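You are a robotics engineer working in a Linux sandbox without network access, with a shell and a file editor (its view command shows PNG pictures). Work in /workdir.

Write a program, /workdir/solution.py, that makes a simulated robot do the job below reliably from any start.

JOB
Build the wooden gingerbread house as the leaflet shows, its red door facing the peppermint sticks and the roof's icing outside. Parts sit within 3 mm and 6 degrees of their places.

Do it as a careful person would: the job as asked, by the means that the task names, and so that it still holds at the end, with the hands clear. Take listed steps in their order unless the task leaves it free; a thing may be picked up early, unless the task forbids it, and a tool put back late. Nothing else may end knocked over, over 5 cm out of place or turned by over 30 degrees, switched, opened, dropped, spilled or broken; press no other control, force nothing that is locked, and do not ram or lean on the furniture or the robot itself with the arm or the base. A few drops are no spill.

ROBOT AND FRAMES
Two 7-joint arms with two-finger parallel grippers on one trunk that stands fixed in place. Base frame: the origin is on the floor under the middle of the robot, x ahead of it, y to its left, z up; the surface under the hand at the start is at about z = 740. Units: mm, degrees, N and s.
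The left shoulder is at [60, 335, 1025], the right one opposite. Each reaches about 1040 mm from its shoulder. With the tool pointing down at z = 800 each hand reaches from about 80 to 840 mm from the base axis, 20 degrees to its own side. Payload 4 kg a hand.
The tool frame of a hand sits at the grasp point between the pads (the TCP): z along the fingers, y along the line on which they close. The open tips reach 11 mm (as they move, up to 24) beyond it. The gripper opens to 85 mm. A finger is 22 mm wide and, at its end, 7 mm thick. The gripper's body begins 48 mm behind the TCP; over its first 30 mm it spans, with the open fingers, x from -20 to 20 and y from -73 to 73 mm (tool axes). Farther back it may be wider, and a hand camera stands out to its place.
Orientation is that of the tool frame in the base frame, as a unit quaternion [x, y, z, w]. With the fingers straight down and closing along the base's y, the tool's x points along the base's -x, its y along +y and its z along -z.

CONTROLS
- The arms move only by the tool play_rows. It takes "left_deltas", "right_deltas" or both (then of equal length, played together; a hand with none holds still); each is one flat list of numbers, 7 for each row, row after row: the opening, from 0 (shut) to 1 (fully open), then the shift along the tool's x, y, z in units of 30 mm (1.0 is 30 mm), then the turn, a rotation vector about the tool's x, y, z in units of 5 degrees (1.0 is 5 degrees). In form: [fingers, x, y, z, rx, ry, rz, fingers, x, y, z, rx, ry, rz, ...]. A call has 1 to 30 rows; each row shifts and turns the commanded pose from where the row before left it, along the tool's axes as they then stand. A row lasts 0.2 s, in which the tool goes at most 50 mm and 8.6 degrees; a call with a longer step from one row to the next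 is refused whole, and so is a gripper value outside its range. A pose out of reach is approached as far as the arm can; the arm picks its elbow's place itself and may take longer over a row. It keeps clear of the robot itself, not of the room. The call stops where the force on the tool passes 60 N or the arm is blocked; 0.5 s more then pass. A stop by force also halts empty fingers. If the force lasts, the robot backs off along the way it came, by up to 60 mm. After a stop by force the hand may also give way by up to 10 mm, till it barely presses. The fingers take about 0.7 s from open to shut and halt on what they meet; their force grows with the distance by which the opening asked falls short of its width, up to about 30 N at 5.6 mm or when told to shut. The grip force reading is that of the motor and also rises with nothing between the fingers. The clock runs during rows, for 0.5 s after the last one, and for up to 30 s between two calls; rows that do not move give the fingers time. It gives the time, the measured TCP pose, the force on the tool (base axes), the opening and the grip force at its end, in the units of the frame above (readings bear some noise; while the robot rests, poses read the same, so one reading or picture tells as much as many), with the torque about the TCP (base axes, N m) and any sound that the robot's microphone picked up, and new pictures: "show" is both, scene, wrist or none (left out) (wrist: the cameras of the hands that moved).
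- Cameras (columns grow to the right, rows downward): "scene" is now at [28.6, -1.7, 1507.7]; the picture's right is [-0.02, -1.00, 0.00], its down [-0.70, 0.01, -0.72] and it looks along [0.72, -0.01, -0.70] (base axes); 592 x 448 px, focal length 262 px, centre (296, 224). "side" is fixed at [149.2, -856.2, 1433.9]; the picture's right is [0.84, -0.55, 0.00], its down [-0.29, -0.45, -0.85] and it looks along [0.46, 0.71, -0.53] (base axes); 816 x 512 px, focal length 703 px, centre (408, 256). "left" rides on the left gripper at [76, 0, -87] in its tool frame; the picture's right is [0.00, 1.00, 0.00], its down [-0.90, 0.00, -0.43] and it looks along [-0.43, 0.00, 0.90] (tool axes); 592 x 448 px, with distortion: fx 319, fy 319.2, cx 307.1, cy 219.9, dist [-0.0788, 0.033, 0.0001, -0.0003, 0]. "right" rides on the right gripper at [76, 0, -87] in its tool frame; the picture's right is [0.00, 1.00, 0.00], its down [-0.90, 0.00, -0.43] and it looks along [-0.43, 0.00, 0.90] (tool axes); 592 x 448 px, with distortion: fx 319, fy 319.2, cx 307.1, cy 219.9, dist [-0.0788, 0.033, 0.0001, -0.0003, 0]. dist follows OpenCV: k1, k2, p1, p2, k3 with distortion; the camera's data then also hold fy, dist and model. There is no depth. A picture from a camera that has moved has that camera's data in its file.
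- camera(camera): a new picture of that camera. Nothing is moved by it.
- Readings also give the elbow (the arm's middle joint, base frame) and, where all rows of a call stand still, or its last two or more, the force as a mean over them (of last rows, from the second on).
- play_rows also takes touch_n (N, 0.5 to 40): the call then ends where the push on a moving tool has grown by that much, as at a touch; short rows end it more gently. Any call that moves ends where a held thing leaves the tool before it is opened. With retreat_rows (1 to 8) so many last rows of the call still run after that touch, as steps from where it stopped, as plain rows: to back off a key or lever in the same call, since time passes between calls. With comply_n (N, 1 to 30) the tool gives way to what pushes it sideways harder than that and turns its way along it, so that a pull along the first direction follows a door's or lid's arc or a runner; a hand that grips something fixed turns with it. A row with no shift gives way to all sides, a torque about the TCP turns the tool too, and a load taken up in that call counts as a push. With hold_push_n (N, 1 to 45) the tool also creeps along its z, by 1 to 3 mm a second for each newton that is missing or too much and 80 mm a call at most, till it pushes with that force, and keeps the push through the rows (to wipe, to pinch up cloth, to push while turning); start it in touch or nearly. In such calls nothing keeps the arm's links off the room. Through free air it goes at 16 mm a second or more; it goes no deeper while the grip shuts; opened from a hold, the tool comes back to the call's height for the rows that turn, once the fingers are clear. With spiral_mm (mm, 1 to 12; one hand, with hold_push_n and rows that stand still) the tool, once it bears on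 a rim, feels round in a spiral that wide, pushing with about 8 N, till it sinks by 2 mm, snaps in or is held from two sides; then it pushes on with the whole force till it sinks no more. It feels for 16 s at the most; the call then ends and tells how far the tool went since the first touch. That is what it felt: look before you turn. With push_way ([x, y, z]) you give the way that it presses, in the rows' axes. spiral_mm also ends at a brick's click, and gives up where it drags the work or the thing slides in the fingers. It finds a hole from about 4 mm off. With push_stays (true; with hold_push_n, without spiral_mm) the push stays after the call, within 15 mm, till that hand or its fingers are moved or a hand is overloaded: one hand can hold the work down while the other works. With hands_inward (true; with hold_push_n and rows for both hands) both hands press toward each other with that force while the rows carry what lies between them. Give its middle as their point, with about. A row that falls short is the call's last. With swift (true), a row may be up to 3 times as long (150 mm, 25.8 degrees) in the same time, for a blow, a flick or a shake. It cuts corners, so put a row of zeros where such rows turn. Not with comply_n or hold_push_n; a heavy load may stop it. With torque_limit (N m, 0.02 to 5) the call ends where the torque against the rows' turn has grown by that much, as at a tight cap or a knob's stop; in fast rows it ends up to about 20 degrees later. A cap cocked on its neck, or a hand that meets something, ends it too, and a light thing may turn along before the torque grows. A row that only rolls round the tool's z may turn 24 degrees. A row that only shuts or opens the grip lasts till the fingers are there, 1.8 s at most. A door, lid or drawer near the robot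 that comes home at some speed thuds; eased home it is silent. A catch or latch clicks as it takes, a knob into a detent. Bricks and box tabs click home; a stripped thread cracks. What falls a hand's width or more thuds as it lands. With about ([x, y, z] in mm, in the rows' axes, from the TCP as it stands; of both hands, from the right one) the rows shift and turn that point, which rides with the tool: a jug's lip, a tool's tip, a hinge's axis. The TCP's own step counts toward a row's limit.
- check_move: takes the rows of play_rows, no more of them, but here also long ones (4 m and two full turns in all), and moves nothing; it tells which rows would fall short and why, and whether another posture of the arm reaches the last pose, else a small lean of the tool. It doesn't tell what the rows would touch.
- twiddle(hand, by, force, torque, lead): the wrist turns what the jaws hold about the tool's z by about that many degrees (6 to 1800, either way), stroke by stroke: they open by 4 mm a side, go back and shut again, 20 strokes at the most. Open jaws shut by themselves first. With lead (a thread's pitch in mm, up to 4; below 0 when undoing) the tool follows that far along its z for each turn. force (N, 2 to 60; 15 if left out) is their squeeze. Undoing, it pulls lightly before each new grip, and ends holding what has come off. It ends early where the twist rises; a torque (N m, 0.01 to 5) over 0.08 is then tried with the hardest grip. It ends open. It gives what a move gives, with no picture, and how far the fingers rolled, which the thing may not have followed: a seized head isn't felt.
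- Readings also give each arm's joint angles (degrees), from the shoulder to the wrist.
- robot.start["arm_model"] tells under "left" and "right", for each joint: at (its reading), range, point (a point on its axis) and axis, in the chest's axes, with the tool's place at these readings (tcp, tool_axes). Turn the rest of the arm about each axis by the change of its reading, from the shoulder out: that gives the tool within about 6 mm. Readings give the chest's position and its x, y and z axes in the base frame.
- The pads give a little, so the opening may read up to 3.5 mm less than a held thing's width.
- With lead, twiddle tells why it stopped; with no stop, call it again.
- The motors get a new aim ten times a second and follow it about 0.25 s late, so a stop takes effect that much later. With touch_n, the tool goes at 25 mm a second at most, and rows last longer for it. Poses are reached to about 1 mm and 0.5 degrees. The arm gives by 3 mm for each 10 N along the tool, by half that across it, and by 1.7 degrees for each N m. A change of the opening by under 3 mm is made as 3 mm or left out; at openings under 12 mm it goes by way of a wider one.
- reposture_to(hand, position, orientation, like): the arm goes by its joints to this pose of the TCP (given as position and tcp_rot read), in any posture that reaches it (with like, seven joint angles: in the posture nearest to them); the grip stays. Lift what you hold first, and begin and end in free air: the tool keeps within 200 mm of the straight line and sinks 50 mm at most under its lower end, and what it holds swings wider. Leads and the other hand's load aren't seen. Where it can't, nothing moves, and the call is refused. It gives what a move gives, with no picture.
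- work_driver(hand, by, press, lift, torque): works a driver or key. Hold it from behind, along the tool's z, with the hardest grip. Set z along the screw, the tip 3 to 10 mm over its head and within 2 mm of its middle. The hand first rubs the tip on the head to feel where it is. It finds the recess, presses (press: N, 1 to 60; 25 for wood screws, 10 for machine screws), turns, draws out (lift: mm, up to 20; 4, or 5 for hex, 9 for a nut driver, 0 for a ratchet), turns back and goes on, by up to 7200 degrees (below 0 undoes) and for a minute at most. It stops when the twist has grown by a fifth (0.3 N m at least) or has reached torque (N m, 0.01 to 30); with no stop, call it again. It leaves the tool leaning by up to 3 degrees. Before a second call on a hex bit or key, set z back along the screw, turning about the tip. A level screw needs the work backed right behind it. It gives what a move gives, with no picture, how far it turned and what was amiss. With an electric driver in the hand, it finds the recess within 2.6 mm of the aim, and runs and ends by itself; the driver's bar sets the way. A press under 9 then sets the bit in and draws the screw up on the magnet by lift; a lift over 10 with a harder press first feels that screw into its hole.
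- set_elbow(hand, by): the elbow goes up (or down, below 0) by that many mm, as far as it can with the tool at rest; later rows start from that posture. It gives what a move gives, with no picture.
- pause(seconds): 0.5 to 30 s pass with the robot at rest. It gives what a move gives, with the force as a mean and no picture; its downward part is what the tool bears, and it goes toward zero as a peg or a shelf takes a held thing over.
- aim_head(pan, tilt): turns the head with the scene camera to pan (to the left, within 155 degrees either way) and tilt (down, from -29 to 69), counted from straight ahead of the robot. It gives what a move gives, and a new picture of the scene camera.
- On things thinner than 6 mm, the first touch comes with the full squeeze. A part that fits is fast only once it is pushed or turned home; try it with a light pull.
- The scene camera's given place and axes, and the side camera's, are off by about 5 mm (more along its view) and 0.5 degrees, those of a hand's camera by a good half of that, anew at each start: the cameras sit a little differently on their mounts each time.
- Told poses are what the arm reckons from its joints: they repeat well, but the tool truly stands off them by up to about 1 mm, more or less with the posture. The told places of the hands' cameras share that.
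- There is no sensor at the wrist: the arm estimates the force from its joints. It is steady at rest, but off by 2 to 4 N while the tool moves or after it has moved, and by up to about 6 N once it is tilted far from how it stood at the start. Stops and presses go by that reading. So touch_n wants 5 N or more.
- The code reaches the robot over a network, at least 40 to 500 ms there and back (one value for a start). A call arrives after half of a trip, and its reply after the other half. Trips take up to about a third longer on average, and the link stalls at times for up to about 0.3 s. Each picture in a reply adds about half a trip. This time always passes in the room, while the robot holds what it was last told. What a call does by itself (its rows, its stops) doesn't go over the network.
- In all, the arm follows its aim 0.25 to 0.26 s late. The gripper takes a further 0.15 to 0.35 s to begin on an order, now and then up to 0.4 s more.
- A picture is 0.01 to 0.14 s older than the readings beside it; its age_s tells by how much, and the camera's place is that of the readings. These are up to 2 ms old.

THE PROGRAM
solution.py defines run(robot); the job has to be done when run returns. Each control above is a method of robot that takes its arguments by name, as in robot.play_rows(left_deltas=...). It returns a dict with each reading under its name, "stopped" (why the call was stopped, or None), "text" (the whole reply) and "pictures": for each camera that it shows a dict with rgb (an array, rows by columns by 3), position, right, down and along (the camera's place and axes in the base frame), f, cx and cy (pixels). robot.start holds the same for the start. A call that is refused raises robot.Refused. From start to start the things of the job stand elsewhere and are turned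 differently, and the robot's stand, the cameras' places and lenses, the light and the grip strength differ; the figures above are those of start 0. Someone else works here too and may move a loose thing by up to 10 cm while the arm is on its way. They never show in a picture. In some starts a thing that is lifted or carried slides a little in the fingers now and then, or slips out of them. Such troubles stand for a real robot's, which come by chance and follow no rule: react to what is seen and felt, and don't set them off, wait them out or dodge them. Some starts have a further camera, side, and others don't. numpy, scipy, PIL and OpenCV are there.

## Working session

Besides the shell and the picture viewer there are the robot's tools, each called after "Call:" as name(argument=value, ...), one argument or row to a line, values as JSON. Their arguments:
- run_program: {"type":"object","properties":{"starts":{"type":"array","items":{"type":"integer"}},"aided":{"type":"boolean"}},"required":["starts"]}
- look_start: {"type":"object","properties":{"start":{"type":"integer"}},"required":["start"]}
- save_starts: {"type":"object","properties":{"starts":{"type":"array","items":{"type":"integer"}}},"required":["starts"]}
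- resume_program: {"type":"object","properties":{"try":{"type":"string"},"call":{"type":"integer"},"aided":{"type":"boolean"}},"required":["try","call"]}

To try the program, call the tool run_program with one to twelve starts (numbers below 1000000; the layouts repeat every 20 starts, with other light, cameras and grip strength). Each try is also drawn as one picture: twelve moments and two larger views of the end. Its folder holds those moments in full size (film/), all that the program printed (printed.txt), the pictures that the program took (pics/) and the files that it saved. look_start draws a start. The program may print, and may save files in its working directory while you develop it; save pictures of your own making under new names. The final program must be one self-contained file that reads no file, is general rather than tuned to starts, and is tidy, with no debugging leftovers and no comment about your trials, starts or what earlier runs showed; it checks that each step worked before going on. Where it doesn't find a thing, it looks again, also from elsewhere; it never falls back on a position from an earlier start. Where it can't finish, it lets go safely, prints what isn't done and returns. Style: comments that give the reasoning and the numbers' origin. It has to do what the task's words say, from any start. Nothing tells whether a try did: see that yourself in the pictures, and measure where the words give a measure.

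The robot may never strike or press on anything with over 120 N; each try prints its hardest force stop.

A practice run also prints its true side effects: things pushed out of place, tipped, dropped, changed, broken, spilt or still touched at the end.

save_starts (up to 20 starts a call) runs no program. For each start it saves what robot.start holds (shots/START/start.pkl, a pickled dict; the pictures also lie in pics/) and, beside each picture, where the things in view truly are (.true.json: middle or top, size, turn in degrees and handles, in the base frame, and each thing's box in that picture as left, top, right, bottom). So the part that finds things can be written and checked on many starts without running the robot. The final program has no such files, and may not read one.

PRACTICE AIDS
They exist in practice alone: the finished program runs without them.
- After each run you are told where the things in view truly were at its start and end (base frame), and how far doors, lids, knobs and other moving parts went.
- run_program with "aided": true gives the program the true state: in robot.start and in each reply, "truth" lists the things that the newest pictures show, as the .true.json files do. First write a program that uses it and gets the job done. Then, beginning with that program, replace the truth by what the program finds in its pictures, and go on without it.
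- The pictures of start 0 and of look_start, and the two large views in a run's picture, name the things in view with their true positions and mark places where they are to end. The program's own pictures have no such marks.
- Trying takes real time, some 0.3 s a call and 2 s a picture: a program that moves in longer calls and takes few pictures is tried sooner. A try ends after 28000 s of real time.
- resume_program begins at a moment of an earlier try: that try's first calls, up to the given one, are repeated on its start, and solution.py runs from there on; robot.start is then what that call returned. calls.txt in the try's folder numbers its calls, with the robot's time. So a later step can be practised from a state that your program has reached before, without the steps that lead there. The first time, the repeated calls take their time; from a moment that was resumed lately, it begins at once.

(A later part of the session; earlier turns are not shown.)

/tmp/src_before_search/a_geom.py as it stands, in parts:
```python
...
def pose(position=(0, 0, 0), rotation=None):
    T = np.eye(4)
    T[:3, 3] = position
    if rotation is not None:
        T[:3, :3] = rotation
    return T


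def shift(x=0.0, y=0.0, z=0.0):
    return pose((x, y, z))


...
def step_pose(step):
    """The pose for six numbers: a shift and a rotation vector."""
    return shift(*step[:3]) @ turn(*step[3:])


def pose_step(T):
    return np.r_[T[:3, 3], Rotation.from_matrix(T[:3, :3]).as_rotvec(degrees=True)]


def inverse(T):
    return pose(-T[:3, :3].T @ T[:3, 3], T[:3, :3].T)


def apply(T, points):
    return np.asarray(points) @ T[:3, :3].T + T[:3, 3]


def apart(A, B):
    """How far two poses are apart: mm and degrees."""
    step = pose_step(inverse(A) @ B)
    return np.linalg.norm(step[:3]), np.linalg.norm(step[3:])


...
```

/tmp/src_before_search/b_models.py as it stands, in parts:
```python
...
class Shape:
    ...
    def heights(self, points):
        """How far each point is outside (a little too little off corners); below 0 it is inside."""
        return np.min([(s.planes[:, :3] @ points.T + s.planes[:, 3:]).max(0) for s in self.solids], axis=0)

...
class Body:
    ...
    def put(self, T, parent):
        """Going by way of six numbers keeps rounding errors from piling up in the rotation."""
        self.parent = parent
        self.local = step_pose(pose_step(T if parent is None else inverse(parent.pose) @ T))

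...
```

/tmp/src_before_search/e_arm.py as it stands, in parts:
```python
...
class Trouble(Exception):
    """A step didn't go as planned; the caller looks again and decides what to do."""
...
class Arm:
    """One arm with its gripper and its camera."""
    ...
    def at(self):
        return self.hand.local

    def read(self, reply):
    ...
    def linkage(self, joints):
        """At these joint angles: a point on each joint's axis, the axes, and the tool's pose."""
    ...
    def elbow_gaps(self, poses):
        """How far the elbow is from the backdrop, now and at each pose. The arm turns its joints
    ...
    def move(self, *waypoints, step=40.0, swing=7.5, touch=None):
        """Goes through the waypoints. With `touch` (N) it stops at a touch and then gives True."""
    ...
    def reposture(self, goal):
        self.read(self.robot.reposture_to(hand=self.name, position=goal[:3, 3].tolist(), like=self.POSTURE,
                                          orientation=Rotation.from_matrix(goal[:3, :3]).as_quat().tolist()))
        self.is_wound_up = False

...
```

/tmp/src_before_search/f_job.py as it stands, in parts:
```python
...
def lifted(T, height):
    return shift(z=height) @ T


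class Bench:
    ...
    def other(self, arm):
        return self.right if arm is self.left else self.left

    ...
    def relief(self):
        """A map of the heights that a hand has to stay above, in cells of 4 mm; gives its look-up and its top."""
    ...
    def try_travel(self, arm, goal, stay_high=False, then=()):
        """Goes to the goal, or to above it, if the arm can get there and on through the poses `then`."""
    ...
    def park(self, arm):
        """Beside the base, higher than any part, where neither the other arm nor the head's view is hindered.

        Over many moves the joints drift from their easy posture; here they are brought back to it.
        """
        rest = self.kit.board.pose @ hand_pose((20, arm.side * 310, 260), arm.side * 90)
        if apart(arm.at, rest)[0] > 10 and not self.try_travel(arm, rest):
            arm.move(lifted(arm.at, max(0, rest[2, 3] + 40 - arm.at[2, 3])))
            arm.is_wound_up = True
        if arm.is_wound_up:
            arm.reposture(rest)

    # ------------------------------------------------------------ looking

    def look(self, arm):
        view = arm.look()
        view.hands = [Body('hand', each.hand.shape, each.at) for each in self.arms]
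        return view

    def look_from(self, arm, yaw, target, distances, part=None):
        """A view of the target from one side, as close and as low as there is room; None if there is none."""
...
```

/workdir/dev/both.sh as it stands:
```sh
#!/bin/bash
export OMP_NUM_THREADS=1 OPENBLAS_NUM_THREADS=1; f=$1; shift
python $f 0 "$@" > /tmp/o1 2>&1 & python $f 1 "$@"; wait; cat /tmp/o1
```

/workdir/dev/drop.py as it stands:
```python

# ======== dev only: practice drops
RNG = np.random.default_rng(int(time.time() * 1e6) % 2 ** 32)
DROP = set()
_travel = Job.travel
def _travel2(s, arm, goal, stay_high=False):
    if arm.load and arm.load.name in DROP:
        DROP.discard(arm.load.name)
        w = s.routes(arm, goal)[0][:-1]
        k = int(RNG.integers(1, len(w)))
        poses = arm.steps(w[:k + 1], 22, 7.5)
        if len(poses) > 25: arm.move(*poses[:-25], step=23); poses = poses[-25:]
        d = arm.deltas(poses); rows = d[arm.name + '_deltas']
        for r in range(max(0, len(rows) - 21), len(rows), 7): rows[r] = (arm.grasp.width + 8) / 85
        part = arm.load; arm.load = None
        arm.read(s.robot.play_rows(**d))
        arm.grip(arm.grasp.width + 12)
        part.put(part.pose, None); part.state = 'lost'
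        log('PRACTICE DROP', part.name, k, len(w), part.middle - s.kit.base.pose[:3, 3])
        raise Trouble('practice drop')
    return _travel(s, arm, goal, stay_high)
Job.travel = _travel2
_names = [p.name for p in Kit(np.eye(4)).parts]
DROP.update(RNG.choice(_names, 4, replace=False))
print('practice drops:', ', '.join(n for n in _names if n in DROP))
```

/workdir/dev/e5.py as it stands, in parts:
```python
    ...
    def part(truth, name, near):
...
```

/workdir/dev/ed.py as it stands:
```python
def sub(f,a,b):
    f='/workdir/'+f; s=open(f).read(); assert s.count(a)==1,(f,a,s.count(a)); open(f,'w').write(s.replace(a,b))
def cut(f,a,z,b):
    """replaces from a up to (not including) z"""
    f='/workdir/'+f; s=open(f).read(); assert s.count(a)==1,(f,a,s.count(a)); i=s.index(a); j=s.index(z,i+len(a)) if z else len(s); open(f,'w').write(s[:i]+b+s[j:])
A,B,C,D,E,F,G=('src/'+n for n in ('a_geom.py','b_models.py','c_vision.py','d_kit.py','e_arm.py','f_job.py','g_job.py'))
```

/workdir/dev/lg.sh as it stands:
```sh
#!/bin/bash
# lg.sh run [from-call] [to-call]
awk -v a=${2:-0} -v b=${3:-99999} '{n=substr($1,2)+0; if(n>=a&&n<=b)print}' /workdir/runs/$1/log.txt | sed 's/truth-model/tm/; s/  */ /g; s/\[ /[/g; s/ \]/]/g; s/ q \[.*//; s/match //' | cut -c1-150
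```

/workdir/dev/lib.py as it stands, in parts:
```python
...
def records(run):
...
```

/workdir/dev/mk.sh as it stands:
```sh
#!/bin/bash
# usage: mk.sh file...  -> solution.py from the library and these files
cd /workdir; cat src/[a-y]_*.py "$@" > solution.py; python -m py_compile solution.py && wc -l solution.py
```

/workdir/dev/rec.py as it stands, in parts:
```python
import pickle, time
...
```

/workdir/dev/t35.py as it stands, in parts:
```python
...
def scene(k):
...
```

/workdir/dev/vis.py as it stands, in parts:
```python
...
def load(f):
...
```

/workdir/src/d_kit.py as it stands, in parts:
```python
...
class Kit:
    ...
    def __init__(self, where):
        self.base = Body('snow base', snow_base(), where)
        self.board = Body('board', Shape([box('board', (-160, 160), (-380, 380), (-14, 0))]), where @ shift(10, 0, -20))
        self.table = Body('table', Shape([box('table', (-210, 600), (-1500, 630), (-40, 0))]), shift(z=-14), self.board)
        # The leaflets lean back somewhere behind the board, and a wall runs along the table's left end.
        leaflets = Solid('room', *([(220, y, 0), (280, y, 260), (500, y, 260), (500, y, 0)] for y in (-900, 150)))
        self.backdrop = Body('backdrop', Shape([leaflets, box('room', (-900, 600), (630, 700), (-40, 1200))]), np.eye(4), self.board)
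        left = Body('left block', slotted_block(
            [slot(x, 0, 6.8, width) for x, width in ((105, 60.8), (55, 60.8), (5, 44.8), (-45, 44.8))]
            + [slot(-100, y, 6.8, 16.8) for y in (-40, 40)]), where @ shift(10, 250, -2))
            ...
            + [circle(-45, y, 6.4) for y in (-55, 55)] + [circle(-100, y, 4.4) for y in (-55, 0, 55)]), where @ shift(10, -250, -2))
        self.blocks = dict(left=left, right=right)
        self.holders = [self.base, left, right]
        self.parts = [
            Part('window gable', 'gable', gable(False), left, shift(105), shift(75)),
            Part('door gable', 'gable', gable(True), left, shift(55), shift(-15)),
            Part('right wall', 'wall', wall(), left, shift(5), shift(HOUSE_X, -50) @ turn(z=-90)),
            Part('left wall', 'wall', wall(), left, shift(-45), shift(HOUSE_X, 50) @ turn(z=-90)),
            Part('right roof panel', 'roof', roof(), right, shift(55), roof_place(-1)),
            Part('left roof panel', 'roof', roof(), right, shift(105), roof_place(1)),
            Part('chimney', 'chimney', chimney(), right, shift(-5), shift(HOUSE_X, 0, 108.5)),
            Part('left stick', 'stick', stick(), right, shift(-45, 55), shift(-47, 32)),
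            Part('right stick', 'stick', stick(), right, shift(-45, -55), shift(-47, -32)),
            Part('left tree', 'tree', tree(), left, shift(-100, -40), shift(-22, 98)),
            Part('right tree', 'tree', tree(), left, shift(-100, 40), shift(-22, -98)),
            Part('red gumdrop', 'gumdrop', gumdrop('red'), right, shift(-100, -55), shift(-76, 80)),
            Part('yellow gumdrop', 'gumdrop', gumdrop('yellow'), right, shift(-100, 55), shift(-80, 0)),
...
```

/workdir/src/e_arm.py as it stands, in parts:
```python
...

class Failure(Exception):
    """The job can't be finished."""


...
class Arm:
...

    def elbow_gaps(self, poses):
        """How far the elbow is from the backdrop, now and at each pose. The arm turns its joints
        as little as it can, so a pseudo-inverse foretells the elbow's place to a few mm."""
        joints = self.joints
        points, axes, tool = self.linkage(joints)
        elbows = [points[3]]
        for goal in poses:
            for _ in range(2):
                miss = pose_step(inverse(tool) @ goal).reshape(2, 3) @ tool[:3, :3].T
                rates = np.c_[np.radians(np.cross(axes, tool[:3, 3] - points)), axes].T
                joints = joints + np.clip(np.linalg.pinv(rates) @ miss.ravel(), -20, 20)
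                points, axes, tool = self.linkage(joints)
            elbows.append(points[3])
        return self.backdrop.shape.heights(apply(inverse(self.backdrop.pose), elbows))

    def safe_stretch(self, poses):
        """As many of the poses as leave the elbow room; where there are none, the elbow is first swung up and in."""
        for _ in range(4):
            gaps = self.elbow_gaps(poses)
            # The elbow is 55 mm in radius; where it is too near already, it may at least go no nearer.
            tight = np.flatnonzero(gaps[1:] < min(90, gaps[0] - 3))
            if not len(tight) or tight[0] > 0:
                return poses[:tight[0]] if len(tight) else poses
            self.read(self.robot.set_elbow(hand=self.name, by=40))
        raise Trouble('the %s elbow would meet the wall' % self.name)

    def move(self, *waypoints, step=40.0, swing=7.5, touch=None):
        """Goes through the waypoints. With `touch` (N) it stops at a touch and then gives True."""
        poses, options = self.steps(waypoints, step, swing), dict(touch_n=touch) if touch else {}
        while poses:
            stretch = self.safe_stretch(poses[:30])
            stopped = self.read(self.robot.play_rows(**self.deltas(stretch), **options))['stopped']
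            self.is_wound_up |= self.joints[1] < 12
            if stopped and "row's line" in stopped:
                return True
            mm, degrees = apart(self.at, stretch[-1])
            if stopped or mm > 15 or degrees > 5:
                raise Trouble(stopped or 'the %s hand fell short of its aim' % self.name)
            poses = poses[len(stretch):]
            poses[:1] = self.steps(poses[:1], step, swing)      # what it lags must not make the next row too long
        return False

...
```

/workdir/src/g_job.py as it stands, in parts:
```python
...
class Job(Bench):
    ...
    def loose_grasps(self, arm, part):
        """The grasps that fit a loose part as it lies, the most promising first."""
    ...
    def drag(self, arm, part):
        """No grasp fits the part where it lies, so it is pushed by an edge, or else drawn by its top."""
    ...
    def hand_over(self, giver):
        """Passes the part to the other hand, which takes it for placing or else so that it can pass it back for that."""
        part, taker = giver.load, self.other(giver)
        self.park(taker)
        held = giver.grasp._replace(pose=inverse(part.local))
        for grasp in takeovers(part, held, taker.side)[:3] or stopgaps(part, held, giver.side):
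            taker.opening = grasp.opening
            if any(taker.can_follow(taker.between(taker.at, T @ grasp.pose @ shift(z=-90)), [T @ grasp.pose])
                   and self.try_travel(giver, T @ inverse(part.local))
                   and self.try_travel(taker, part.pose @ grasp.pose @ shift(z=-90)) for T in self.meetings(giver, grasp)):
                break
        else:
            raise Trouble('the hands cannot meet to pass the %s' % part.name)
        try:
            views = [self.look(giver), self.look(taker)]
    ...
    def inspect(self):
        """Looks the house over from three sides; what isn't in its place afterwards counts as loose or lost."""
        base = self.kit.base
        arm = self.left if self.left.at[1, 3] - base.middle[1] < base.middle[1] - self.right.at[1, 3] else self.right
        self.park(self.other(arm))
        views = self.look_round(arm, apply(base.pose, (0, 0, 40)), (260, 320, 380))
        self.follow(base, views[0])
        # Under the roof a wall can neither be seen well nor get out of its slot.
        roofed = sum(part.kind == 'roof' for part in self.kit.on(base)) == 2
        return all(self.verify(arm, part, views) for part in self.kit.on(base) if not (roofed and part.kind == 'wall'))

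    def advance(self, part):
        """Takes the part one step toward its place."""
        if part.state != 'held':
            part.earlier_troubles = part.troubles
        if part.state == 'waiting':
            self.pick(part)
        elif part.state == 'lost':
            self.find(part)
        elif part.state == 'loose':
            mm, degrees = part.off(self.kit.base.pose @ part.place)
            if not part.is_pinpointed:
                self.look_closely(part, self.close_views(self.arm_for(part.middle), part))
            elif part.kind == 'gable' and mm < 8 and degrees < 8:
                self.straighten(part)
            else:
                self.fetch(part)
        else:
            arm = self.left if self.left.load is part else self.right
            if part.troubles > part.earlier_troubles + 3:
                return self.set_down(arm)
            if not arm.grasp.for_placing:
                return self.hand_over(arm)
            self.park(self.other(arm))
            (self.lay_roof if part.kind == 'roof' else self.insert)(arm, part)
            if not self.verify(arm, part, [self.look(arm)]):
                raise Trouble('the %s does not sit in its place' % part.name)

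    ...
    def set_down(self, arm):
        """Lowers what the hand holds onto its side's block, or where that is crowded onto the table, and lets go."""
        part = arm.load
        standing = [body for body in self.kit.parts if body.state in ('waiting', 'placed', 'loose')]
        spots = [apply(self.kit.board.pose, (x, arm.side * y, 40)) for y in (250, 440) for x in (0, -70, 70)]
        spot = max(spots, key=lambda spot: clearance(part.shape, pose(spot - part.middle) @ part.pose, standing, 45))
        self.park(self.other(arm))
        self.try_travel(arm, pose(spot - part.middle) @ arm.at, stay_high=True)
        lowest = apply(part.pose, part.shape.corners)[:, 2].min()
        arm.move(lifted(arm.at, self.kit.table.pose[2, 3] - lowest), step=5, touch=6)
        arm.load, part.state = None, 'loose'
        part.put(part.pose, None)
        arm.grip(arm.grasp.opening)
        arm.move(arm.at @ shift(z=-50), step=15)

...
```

```bash
cd /workdir; cat > dev/t36.py <<'EOF'
import sys; sys.argv=['',0,0,'roof']
exec(open('/workdir/dev/t35.py').read())
S=pickle.load(open('runs/018_start32/locs2.pkl','rb')); s=[s for s in S if s['name']=='right roof panel'][-1]
B={n:T for n,T,_ in s['bodies']}
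for dx in (0,30,60):
  for troubles in (1,2):
    job,p,H=scene(4); kit=job.kit
    T=kit.base.pose@inverse(B['snow base'])@B['right roof panel']; p.put(shift(dx)@T,None); p.state='loose'; p.troubles=troubles
    job.try_travel=lambda *a,**k:True
    for a in job.arms: a.move=lambda *w,**k:False
    t=time.time(); print((p.middle-kit.base.pose[:3,3]).round(), any(job.loose_grasps(job.right,p)),end=' ')
    job.random=np.random.default_rng(troubles)
    before=p.pose
    try: job.drag(job.right,p)
    except Trouble as e: w=(p.pose[:3,3]-before[:3,3])/0.9; p.put(pose(w)@before,None); print(e,w,any(job.loose_grasps(job.right,p)),time.time()-t)
EOF
python dev/t36.py; timeout 400 dev/both.sh dev/t35.py 120 gable,wall | grep -v ": OK"
```

```text
[ -12. -132.   -2.] False the right roof panel had to be moved clear [-90.   0.   0.] True 9.686835765838623
[ -12. -132.   -2.] False the right roof panel had to be moved clear [-90.   0.   0.] True 9.623667001724243
[  18. -132.   -2.] False the right roof panel had to be moved clear [-120.    0.    0.] True 9.91033148765564
[  18. -132.   -2.] False the right roof panel had to be moved clear [-120.    0.    0.] True 8.831787824630737
[  48. -132.   -2.] False the right roof panel had to be moved clear [90.  0.  0.] True 10.912296533584595
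[  48. -132.   -2.] False the right roof panel had to be moved clear [90.  0.  0.] True 10.515052795410156
21 door gable at [-70. 139.  27.] tilt 27: drag[  0. -60.] OK 3s
41 right wall at [30. 27. 11.] tilt 11: drag[ 0. 90.] OK 6s
57 window gable at [144. 174.  -3.] tilt 25: drag[ 0. 60.] OK 2s
69 window gable at [144.  74.  -9.] tilt 16: drag[-15.  26.] OK 2s
77 window gable at [149.  44. -11.] tilt 16: drag[  0. -30.] drag[-15. -26.] OK 5s
79 window gable at [141. 179.  -2.] tilt 25: drag[  0. -90.] OK 2s
12 right wall at [ 41. -11.  40.] tilt 73: drag[  0. -90.] OK 5s
38 window gable at [134. 167.  -1.] tilt 14: drag[  0. -30.] OK 2s
54 door gable at [ 76. 175.   4.] tilt 1: drag[52. 30.] OK 1s
98 door gable at [21. 66. 35.] tilt 39: drag[-120.    0.] OK 6s
108 window gable at [152.  27. -11.] tilt 16: drag[ 0. 30.] OK 3s
```

```bash
cd /workdir; timeout 570 dev/both.sh dev/t35.py 160 chimney,stick,tree,gumdrop > /tmp/o35; wc -l /tmp/o35; grep -v ": OK" /tmp/o35
```

```text
160 /tmp/o35
19 right tree at [ -16. -110.    3.] tilt 0: drag[  0. -30.] OK 3s
33 green gumdrop at [ -57. -143.   -9.] tilt 11: drag[-30.   0.] OK 10s
59 yellow gumdrop at [  3. -82.  11.] tilt 79: drag[ 78. -45.] drag[30.  0.] OK 22s
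61 left tree at [-61.  83.   3.] tilt 0: drag[45. 78.] OK 4s
103 right tree at [-49. 128.   1.] tilt 27: drag[-90.   0.] OK 3s
111 left tree at [-65. 151. -17.] tilt 0: drag[-30.   0.] OK 3s
127 right tree at [-54. 160.  -4.] tilt 24: drag[-90.   0.] OK 3s
133 right tree at [-97.  26.   3.] tilt 0: drag[   0. -120.] OK 3s
141 left tree at [-24.  85.  17.] tilt 90: drag[-52.  30.] OK 4s
18 green gumdrop at [ -47. -156.   -9.] tilt 12: drag[-60.   0.] OK 23s
24 left tree at [-105.  159.   -3.] tilt 20: drag[-15. -26.] OK 2s
34 chimney at [137. -10.  -5.] tilt 0: drag[   0. -120.] OK 5s
36 left tree at [-73. 147. -10.] tilt 27: drag[-60.   0.] drag[-26. -15.] OK 8s
64 right tree at [-111.   88.   -2.] tilt 27: drag[-15.  26.] OK 3s
68 left tree at [ -5. 118.   3.] tilt 0: drag[-52.  30.] OK 3s
82 red gumdrop at [-44.  -9.  11.] tilt 12: drag[-52.  30.] OK 12s
110 right tree at [  1. 111.   3.] tilt 0: drag[52. 30.] OK 3s
136 green gumdrop at [ -30. -159.   -9.] tilt 12: drag[-60.   0.] OK 5s
```

```bash
cd /workdir; cat > /tmp/e.py <<'EOF'
exec(open('/workdir/dev/ed.py').read())
sub(E,'''class Failure(Exception):''','''class Shortfall(Trouble):
    """A joint came to its end before the tool was at its aim."""


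class Failure(Exception):''')
sub(E,'''            self.is_wound_up |= self.joints[1] < 12
''','''            self.is_wound_up |= self.joints[1] < 12 or self.joints[5] < 0      # shoulder or wrist about to flip over
''')
sub(E,'''            mm, degrees = apart(self.at, stretch[-1])
            if stopped or mm > 15 or degrees > 5:
                raise Trouble(stopped or 'the %s hand fell short of its aim' % self.name)
''','''            if stopped:
                raise Trouble(stopped)
            mm, degrees = apart(self.at, stretch[-1])
            if mm > 15 or degrees > 5:
                self.is_wound_up = True
                raise Shortfall('the %s hand fell short of its aim' % self.name)
''')
cut(F,'''        if apart(arm.at, rest)[0] > 10 and not self.try_travel(arm, rest):''','''    # ------------------------------------------------------------ looking''','''        with contextlib.suppress(Shortfall):
            if apart(arm.at, rest)[0] > 10:
                self.try_travel(arm, rest)
        if apart(arm.at, rest)[0] > 10:
            arm.is_wound_up = True
            with contextlib.suppress(Shortfall):
                arm.move(lifted(arm.at, max(0, rest[2, 3] + 40 - arm.at[2, 3])))
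            if arm.at[2, 3] < self.relief()[1] + 20:
                arm.read(self.robot.set_elbow(hand=arm.name, by=60))
                raise Trouble('the %s hand cannot rise clear of the parts' % arm.name)
        if arm.is_wound_up:
            arm.reposture(rest)

''')
sub(G,'''        self.park(taker)
        held =''','''        self.park(taker)
        if giver.is_wound_up:
            self.park(giver)
        held =''')
EOF
python /tmp/e.py; grep -n "is_wound_up" src/*.py; sed -n 1,5p dev/lg.sh >/dev/null; python - <<'EOF'
import pickle
exec(open('/workdir/dev/lib.py').read())
R=records('018_start30')
for i in (455,456,457,464):
    n,kw,r=R[i]; print(i,n,{k:(len(v)//7) for k,v in kw.items()}); print(r['text'][:900] if isinstance(r,dict) else r)
EOF
```

```text
src/e_arm.py:36:        self.is_wound_up = True     # its joints may be far from POSTURE
src/e_arm.py:120:            self.is_wound_up |= self.joints[1] < 12 or self.joints[5] < 0      # shoulder or wrist about to flip over
src/e_arm.py:127:                self.is_wound_up = True
src/e_arm.py:140:        self.is_wound_up = False
src/f_job.py:97:            arm.is_wound_up = True
src/f_job.py:112:            arm.is_wound_up = True
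src/f_job.py:118:        if arm.is_wound_up:
src/f_job.py:150:            arm.is_wound_up = True
src/g_job.py:28:        if arm.is_wound_up:
src/g_job.py:193:        if giver.is_wound_up:
455 play_rows {'left_deltas': 30}
time_s: 759.4
left_position: [416.7, 277.4, 997.1]
left_tcp_rot: [0.817, -0.574, 0.038, 0.025]
left_force: [-0.7, -0.6, -0.8]
left_ft_torque: [0.01, -0.15, 0.07]
left_grip_width: 28.4
left_grasp_force: 0.1
left_joint angles: [-38.2, 70.0, -123.1, 105.7, -119.6, -108.6, 170.5]
left_elbow: [360.0, 584.9, 1174.0]
right_position: [362.0, -152.5, 921.3]
right_tcp_rot: [0.399, 0.799, 0.272, -0.357]
right_force: [-0.7, 0.5, 0.1]
right_ft_torque: [-0.43, -0.21, 0.05]
right_grip_width: 12.0
right_grasp_force: 39.4
right_joint angles: [-45.2, 55.4, -64.4, 110.4, -3.9, 54.7, 117.3]
right_elbow: [296.0, -579.9, 1268.0]
left joints allow a turn about the tool's z of: [10.0, -360.0]
chest position: [-0.0, -0.2, 1024.8]
chest axes: [[1.0, 0.0, 0.0], [0.0, 1.0, 0.0], [0.0, 0.0, 1.0]]
head pan, tilt: [-0.7, 57.7]
456 play_rows {'left_deltas': 4}
time_s: 760.6
left_position: [420.2, 288.6, 1002.8]
left_tcp_rot: [0.78, -0.625, 0.022, 0.014]
left_force: [0.6, -0.1, -0.8]
left_ft_torque: [0.18, 0.25, 0.09]
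left_grip_width: 28.4
left_grasp_force: 0.0
left_joint angles: [-34.5, 73.6, -127.8, 103.6, -117.8, -117.3, 175.2]
left_elbow: [383.0, 571.2, 1148.0]
left hand out of reach, approached as far as the arm can: row 2 (row 2: joint 6, 7 at its end (1 is at the shoulder); short by 13.0 mm and 6.0 degrees)
right_position: [362.1, -152.5, 921.3]
right_tcp_rot: [0.399, 0.799, 0.272, -0.357]
right_force: [-0.5, 0.4, 0.0]
right_ft_torque: [-0.42, -0.19, 0.06]
right_grip_width: 12.0
right_grasp_force: 39.4
right_joint angles: [-45.2, 55.4, -64.4, 110.4, -3.9, 54.7, 117.3]
right_elbow: [296.0, -579.9, 1268.0]
left joints allow a turn about the tool's z of: [0.0, -360.0]
chest position: [-0.0, -0.2, 1024.8]
chest axes: [[1.0, 0.0, 0.0], [0.0, 
457 check_move {'left_deltas': 3}
left hand would fall short: row 2, 3 (row 2: joint 6, 7 at its end (1 is at the shoulder); short by 27.0 mm and 12.0 degrees; another posture of the arm reaches the last pose)
464 play_rows {'left_deltas': 1}
time_s: 765.7
left_position: [414.5, 284.1, 1042.3]
left_tcp_rot: [0.786, -0.617, 0.027, 0.01]
left_force: [1.3, -0.8, -0.8]
left_ft_torque: [0.28, 0.2, -0.01]
left_grip_width: 28.4
left_grasp_force: 0.1
left_joint angles: [-34.9, 68.0, -128.6, 99.6, -121.3, -117.5, 175.3]
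left_elbow: [368.9, 565.0, 1187.0]
left hand out of reach, approached as far as the arm can: row 1 (row 1: joint 6, 7 at its end (1 is at the shoulder); short by 13.0 mm and 0.0 degrees)
right_position: [362.2, -152.6, 921.3]
right_tcp_rot: [0.399, 0.799, 0.272, -0.357]
right_force: [-0.5, 0.6, 0.4]
right_ft_torque: [-0.6, -0.16, 0.05]
right_grip_width: 12.0
right_grasp_force: 39.2
right_joint angles: [-45.2, 55.5, -64.4, 110.4, -3.9, 54.7, 117.3]
right_elbow: [296.0, -579.9, 1268.0]
left joints allow a turn about the tool's z of: [0.0, -360.0]
chest position: [-0.0, -0.2, 1024.8]
chest axes: [[1.0, 0.0, 0.0], [0.0, 1.
```

```bash
cd /workdir; grep -c ELBOW runs/018_*/log.txt; grep ELBOW runs/018_start30/log.txt | cut -c1-160; python - <<'EOF'
import pickle
exec(open('/workdir/dev/lib.py').read())
R=records('018_start30')
for i,(n,kw,r) in enumerate(R):
    if isinstance(r,dict) and 'left_elbow' in r and r['left_elbow'][1]>520 and n!='pause' and n!='camera': print(i,n,r['left_elbow'],r['left_force'],np.round(r['left_joint angles']))
EOF
```

```text
runs/018_start30/log.txt:0
runs/018_start31/log.txt:0
runs/018_start32/log.txt:3
455 play_rows [360.0, 584.9, 1174.0] [-0.7, -0.6, -0.8] [ -38.   70. -123.  106. -120. -109.  170.]
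456 play_rows [383.0, 571.2, 1148.0] [0.6, -0.1, -0.8] [ -34.   74. -128.  104. -118. -117.  175.]
458 play_rows [380.9, 568.9, 1156.0] [0.3, 1.1, -0.5] [ -34.   72. -128.  103. -119. -118.  175.]
460 play_rows [379.2, 567.0, 1165.0] [1.6, 1.0, -0.1] [ -34.   71. -128.  102. -119. -118.  175.]
462 play_rows [376.0, 565.0, 1174.1] [0.4, -0.2, -1.4] [ -34.   70. -129.  101. -120. -118.  175.]
464 play_rows [368.9, 565.0, 1187.0] [1.3, -0.8, -0.8] [ -35.   68. -129.  100. -121. -118.  175.]
```

```bash
cd /workdir; cat > dev/t37.py <<'EOF'
# elbow prediction against what happened, over recorded runs
exec(open('/workdir/dev/lib.py').read())
import sys
def raw(run):
    out=[]
    with open(f'/workdir/runs/{run}/rec.pkl','rb') as f:
        while True:
            try: out.append(pickle.load(f))
            except EOFError: return out
def predict(arm,poses):
    joints=arm.joints; points,axes,tool=arm.linkage(joints); J=[joints]
    for goal in poses:
        for _ in range(2):
            miss = pose_step(inverse(tool) @ goal).reshape(2, 3) @ tool[:3, :3].T
            rates = np.c_[np.radians(np.cross(axes, tool[:3, 3] - points)), axes].T
            joints = joints + np.clip(np.linalg.pinv(rates) @ miss.ravel(), -20, 20)
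            points, axes, tool = arm.linkage(joints)
        J.append(joints)
    return np.array(J),points[3]
for run in sys.argv[1:]:
    R=raw(run)
    class Rb: start=R[0][2]
    arms={n:Arm(Rb(),n) for n in('left','right')}; last=R[0][2]
    if run==sys.argv[1]: print(arms['left'].model['range'])
    for i,(n,kw,r) in enumerate(R):
        if not isinstance(r,dict) or 'left_position' not in r: continue
        if n=='play_rows' and not r['stopped']:
            name=[k for k in kw if 'deltas' in k][0][:-7]; a=arms[name]; a.read(last); T=a.at; P=[]
            for row in np.reshape(kw[name+'_deltas'],(-1,7)): T=T@step_pose(np.r_[row[1:4]*30,row[4:]*5]); P.append(T)
            J,e=predict(a,P); err=np.linalg.norm(e-r[name+'_elbow'])
            if err>25: print(run,i,name,len(P),'err %.0f dy %.0f'%(err,(r[name+'_elbow'][1]-e[1])*a.side),J[0].round(),J[-1].round(),np.round(r[name+'_joint angles']),'min|q6| %.0f'%abs(J[:,5]).min())
        last=r
EOF
python dev/t37.py 018_start30 018_start31 018_start32 016_start46 016_start47 016_start48 016_start50 016_start51 | sed 's/  */ /g; s/\. / /g; s/\.\]/]/g' | cut -c1-200
```

```text
[[-175.0, 175.0], [-126.0, 126.0], [-175.0, 175.0], [2.0, 145.0], [-175.0, 175.0], [-117.0, 117.0], [-175.0, 175.0]]
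018_start30 455 left 30 err 225 dy 139 [ 5 87 -119 144 -62 -97 -81] [ -14 89 -154 106 -115 -146 145] [ -38 70 -123 106 -120 -109 170] min|q6| 92
018_start30 458 left 2 err 31 dy 10 [ -34 74 -128 104 -118 -117 175] [ -34 68 -130 96 -121 -121 177] [ -34 72 -128 103 -119 -118 175] min|q6| 117
018_start30 646 right 21 err 30 dy -8 [ 7 23 -49 115 23 52 22] [ 19 24 -54 137 66 42 54] [ 26 21 -45 137 64 38 57] min|q6| 42
018_start31 196 right 19 err 223 dy 111 [ 30 55 -16 44 0 98 -41] [ 17 13 -27 146 110 22 -45] [-16 42 -86 145 95 64 -33] min|q6| 17
018_start31 200 right 8 err 56 dy 12 [-16 44 -86 145 96 65 -33] [-13 50 -78 145 105 68 -36] [-13 58 -86 145 103 78 -34] min|q6| 65
018_start31 203 right 8 err 29 dy -10 [-13 62 -86 145 105 81 -34] [-16 54 -96 146 93 79 -33] [-13 57 -86 145 102 77 -34] min|q6| 79
018_start31 205 right 16 err 45 dy 3 [-13 57 -86 145 102 77 -34] [ 19 64 -88 71 64 112 89] [ 20 58 -77 71 56 105 93] min|q6| 74
018_start31 545 right 25 err 270 dy 159 [ -0 33 -54 141 121 17 -161] [ -39 35 -51 133 121 -31 -208] [ -50 72 -93 133 60 28 -149] min|q6| 1
018_start31 567 right 26 err 146 dy 32 [ -61 76 -107 128 47 45 -139] [ -26 73 -128 99 64 123 4] [ -38 56 -109 99 53 100 20] min|q6| 45
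018_start32 574 right 30 err 81 dy 78 [ 23 39 1 87 -8 73 -18] [-34 2 -43 133 -33 46 194] [-67 13 -86 133 -17 40 175] min|q6| 46
018_start32 580 right 11 err 30 dy -14 [-33 33 -56 139 13 14 150] [ 11 19 -49 135 60 37 72] [ 20 16 -37 135 55 32 78] min|q6| 14
018_start32 652 right 21 err 26 dy -16 [ 30 14 -16 134 7 32 38] [ 42 18 -15 140 66 23 62] [ 54 18 -2 140 60 20 68] min|q6| 23
```

```bash
cd /workdir; python - <<'EOF'
s=open('dev/t37.py').read()
s=s.replace("""            joints = joints + np.clip(np.linalg.pinv(rates) @ miss.ravel(), -20, 20)
""","""            low,high=np.transpose(arm.model['range'])
            ahead = joints + np.linalg.pinv(rates) @ miss.ravel()
            free = (ahead > low) & (ahead < high)
            joints = np.clip(joints + np.clip(np.linalg.pinv(rates * free) @ miss.ravel(), -20, 20), low, high)
""")
open('dev/t37.py','w').write(s)
EOF
python dev/t37.py 018_start30 018_start31 018_start32 016_start46 016_start47 016_start48 016_start50 016_start51 015_start4{0,1,2,3,4,5} 013_start2{1,2,4,5,6,7,8,9} | sed 's/  */ /g; s/\. / /g; s/\.\]/]/g' | cut -c1-200
```

```text
[[-175.0, 175.0], [-126.0, 126.0], [-175.0, 175.0], [2.0, 145.0], [-175.0, 175.0], [-117.0, 117.0], [-175.0, 175.0]]
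018_start30 455 left 30 err 48 dy 17 [ 5 87 -119 144 -62 -97 -81] [ -34 75 -129 105 -117 -116 166] [ -38 70 -123 106 -120 -109 170] min|q6| 92
018_start30 456 left 4 err 33 dy -10 [ -38 70 -123 106 -120 -109 170] [ -37 70 -128 107 -115 -117 175] [ -34 74 -128 104 -118 -117 175] min|q6| 109
018_start30 458 left 2 err 47 dy -1 [ -34 74 -128 104 -118 -117 175] [ -36 66 -129 98 -121 -117 175] [ -34 72 -128 103 -119 -118 175] min|q6| 117
018_start30 460 left 2 err 38 dy -2 [ -34 72 -128 103 -119 -118 175] [ -36 66 -129 99 -121 -117 175] [ -34 71 -128 102 -119 -118 175] min|q6| 117
018_start30 462 left 1 err 30 dy -3 [ -34 71 -128 102 -119 -118 175] [ -36 66 -129 98 -122 -117 175] [ -34 70 -129 101 -120 -118 175] min|q6| 117
018_start30 646 right 21 err 30 dy -8 [ 7 23 -49 115 23 52 22] [ 19 24 -54 137 66 42 54] [ 26 21 -45 137 64 38 57] min|q6| 42
018_start31 196 right 19 err 51 dy -49 [ 30 55 -16 44 0 98 -41] [-26 45 -68 143 82 57 -15] [-16 42 -86 145 95 64 -33] min|q6| 17
018_start31 199 right 1 err 153 dy -121 [-16 42 -86 145 95 64 -33] [-47 42 -86 145 95 64 7] [-16 44 -86 145 96 65 -33] min|q6| 64
018_start31 200 right 8 err 539 dy 88 [-16 44 -86 145 96 65 -33] [-175 24 -86 145 76 28 145] [-13 58 -86 145 103 78 -34] min|q6| 21
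018_start31 203 right 8 err 248 dy 205 [-13 62 -86 145 105 81 -34] [-156 -38 -56 144 33 27 90] [-13 57 -86 145 102 77 -34] min|q6| 24
018_start31 205 right 16 err 45 dy 3 [-13 57 -86 145 102 77 -34] [ 19 64 -88 71 64 112 89] [ 20 58 -77 71 56 105 93] min|q6| 74
018_start31 545 right 25 err 634 dy 634 [ -0 33 -54 141 121 17 -161] [ 54 73 104 136 105 -117 -174] [ -50 72 -93 133 60 28 -149] min|q6| 4
018_start31 567 right 26 err 108 dy 16 [ -61 76 -107 128 47 45 -139] [ -30 69 -123 99 62 116 8] [ -38 56 -109 99 53 100 20] min|q6| 45
018_start32 434 right 5 err 147 dy -108 [-39 38 -67 143 44 15 117] [-30 54 -68 145 98 26 63] [-14 36 -39 145 44 -3 119] min|q6| 3
018_start32 576 right 5 err 264 dy -184 [-34 32 -57 143 11 10 152] [-39 69 -85 145 92 33 70] [-15 37 -40 145 13 -3 150] min|q6| 2
018_start32 580 right 11 err 30 dy -14 [-33 33 -56 139 13 14 150] [ 11 19 -49 135 60 37 72] [ 20 16 -37 135 55 32 78] min|q6| 14
018_start32 652 right 21 err 26 dy -16 [ 30 14 -16 134 7 32 38] [ 42 18 -15 140 66 23 62] [ 54 18 -2 140 60 20 68] min|q6| 23
015_start40 429 right 14 err 63 dy 43 [ 27 70 -12 9 1 117 -32] [39 40 -3 65 2 76 49] [ 26 43 -29 64 20 78 37] min|q6| 76
015_start41 162 left 14 err 28 dy 27 [ 27 49 -11 54 -3 93 -35] [-23 14 -32 99 8 69 79] [-34 16 -48 99 13 71 73] min|q6| 63
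015_start41 287 right 15 err 29 dy -21 [-65 68 -75 131 -6 27 101] [ 27 29 -15 86 -6 56 -36] [ 34 28 -3 87 -13 56 -30] min|q6| 17
015_start41 465 right 24 err 45 dy 39 [-124 -16 -146 145 -10 4 165] [-118 -35 -113 125 -44 49 105] [-124 -30 -124 125 -36 43 96] min|q6| 4
015_start43 219 left 14 err 59 dy 32 [-37 36 -48 104 -16 48 113] [-43 61 -62 110 10 31 172] [-46 68 -71 110 30 34 155] min|q6| 31
015_start43 294 left 14 err 37 dy 21 [-39 38 -51 104 -13 47 110] [-44 63 -64 110 15 32 168] [-46 68 -70 110 28 34 156] min|q6| 32
015_start44 265 left 14 err 39 dy 37 [ 26 50 -16 54 0 93 -37] [-29 15 -40 99 10 70 77] [-41 20 -57 99 17 71 70] min|q6| 64
015_start44 453 left 15 err 80 dy -33 [ 7 25 -43 114 22 49 28] [ -10 18 -102 132 45 55 65] [ 9 7 -76 132 36 51 71] min|q6| 49
015_start44 473 left 17 err 46 dy -24 [ 7 21 -40 116 17 50 34] [ 17 21 -46 140 69 35 59] [ 32 17 -26 140 64 27 65] min|q6| 35
015_start44 680 right 19 err 30 dy -28 [-132 -32 -142 120 -35 36 34] [-161 -22 -143 130 -62 69 -17] [-152 -25 -132 130 -64 74 -15] min|q6| 36
015_start45 303 right 14 err 34 dy 28 [-26 27 -54 89 22 75 59] [-120 40 -120 142 48 49 149] [-116 44 -122 142 52 53 144] min|q6| 40
```

```bash
cd /workdir; cat > /tmp/e.py <<'EOF'
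exec(open('/workdir/dev/ed.py').read())
cut(E,'''    def elbow_gaps(self, poses):''','''    def safe_stretch''','''    def elbow_gaps(self, poses):
        """How far the elbow is from the backdrop, now and at each pose. The arm turns its joints
        as little as it can, so a pseudo-inverse foretells the elbow's place to a few mm. To keep
        a joint from passing its end, though, it swings the elbow, by up to 5 mm for each degree."""
        joints, (low, high) = self.joints, np.transpose(self.model['range'])
        points, axes, tool = self.linkage(joints)
        elbows, swings = [points[3]], [0]
        for goal in poses:
            for _ in range(2):
                miss = pose_step(inverse(tool) @ goal).reshape(2, 3) @ tool[:3, :3].T
                rates = np.c_[np.radians(np.cross(axes, tool[:3, 3] - points)), axes].T
                joints = joints + np.clip(np.linalg.pinv(rates) @ miss.ravel(), -20, 20)
                points, axes, tool = self.linkage(joints)
            elbows.append(points[3])
            swings.append(5 * max(0, *joints - high, *low - joints))
        return self.backdrop.shape.heights(apply(inverse(self.backdrop.pose), elbows)) - swings

''')
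sub(E,'''        raise Trouble('the %s elbow would meet the wall' % self.name)''','''        self.is_wound_up = True
        raise Shortfall('the %s elbow would meet the wall' % self.name)''')
sub(E,'''"""A joint came to its end before the tool was at its aim."""''','''"""From its present posture the arm can't get to its aim."""''')
sub(G,'''        self.park(taker)
        if giver.is_wound_up:
            self.park(giver)
        held =''','''        held =''')
sub(G,'''            if part.troubles > part.earlier_troubles + 3:
                return self.set_down(arm)
            if not arm.grasp.for_placing:
                return self.hand_over(arm)
            self.park(self.other(arm))
''','''            self.park(self.other(arm))
            if part.troubles > part.earlier_troubles + 3:
                return self.set_down(arm)
            if arm.is_wound_up:
                self.park(arm)
            if not arm.grasp.for_placing:
                return self.hand_over(arm)
''')
sub(G,'''        self.park(self.other(arm))
        self.try_travel(arm, pose(spot''','''        self.try_travel(arm, pose(spot''')
EOF
python /tmp/e.py; dev/mk.sh dev/rec.py dev/dbg.py dev/drop.py
```

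```text
2086 solution.py
```

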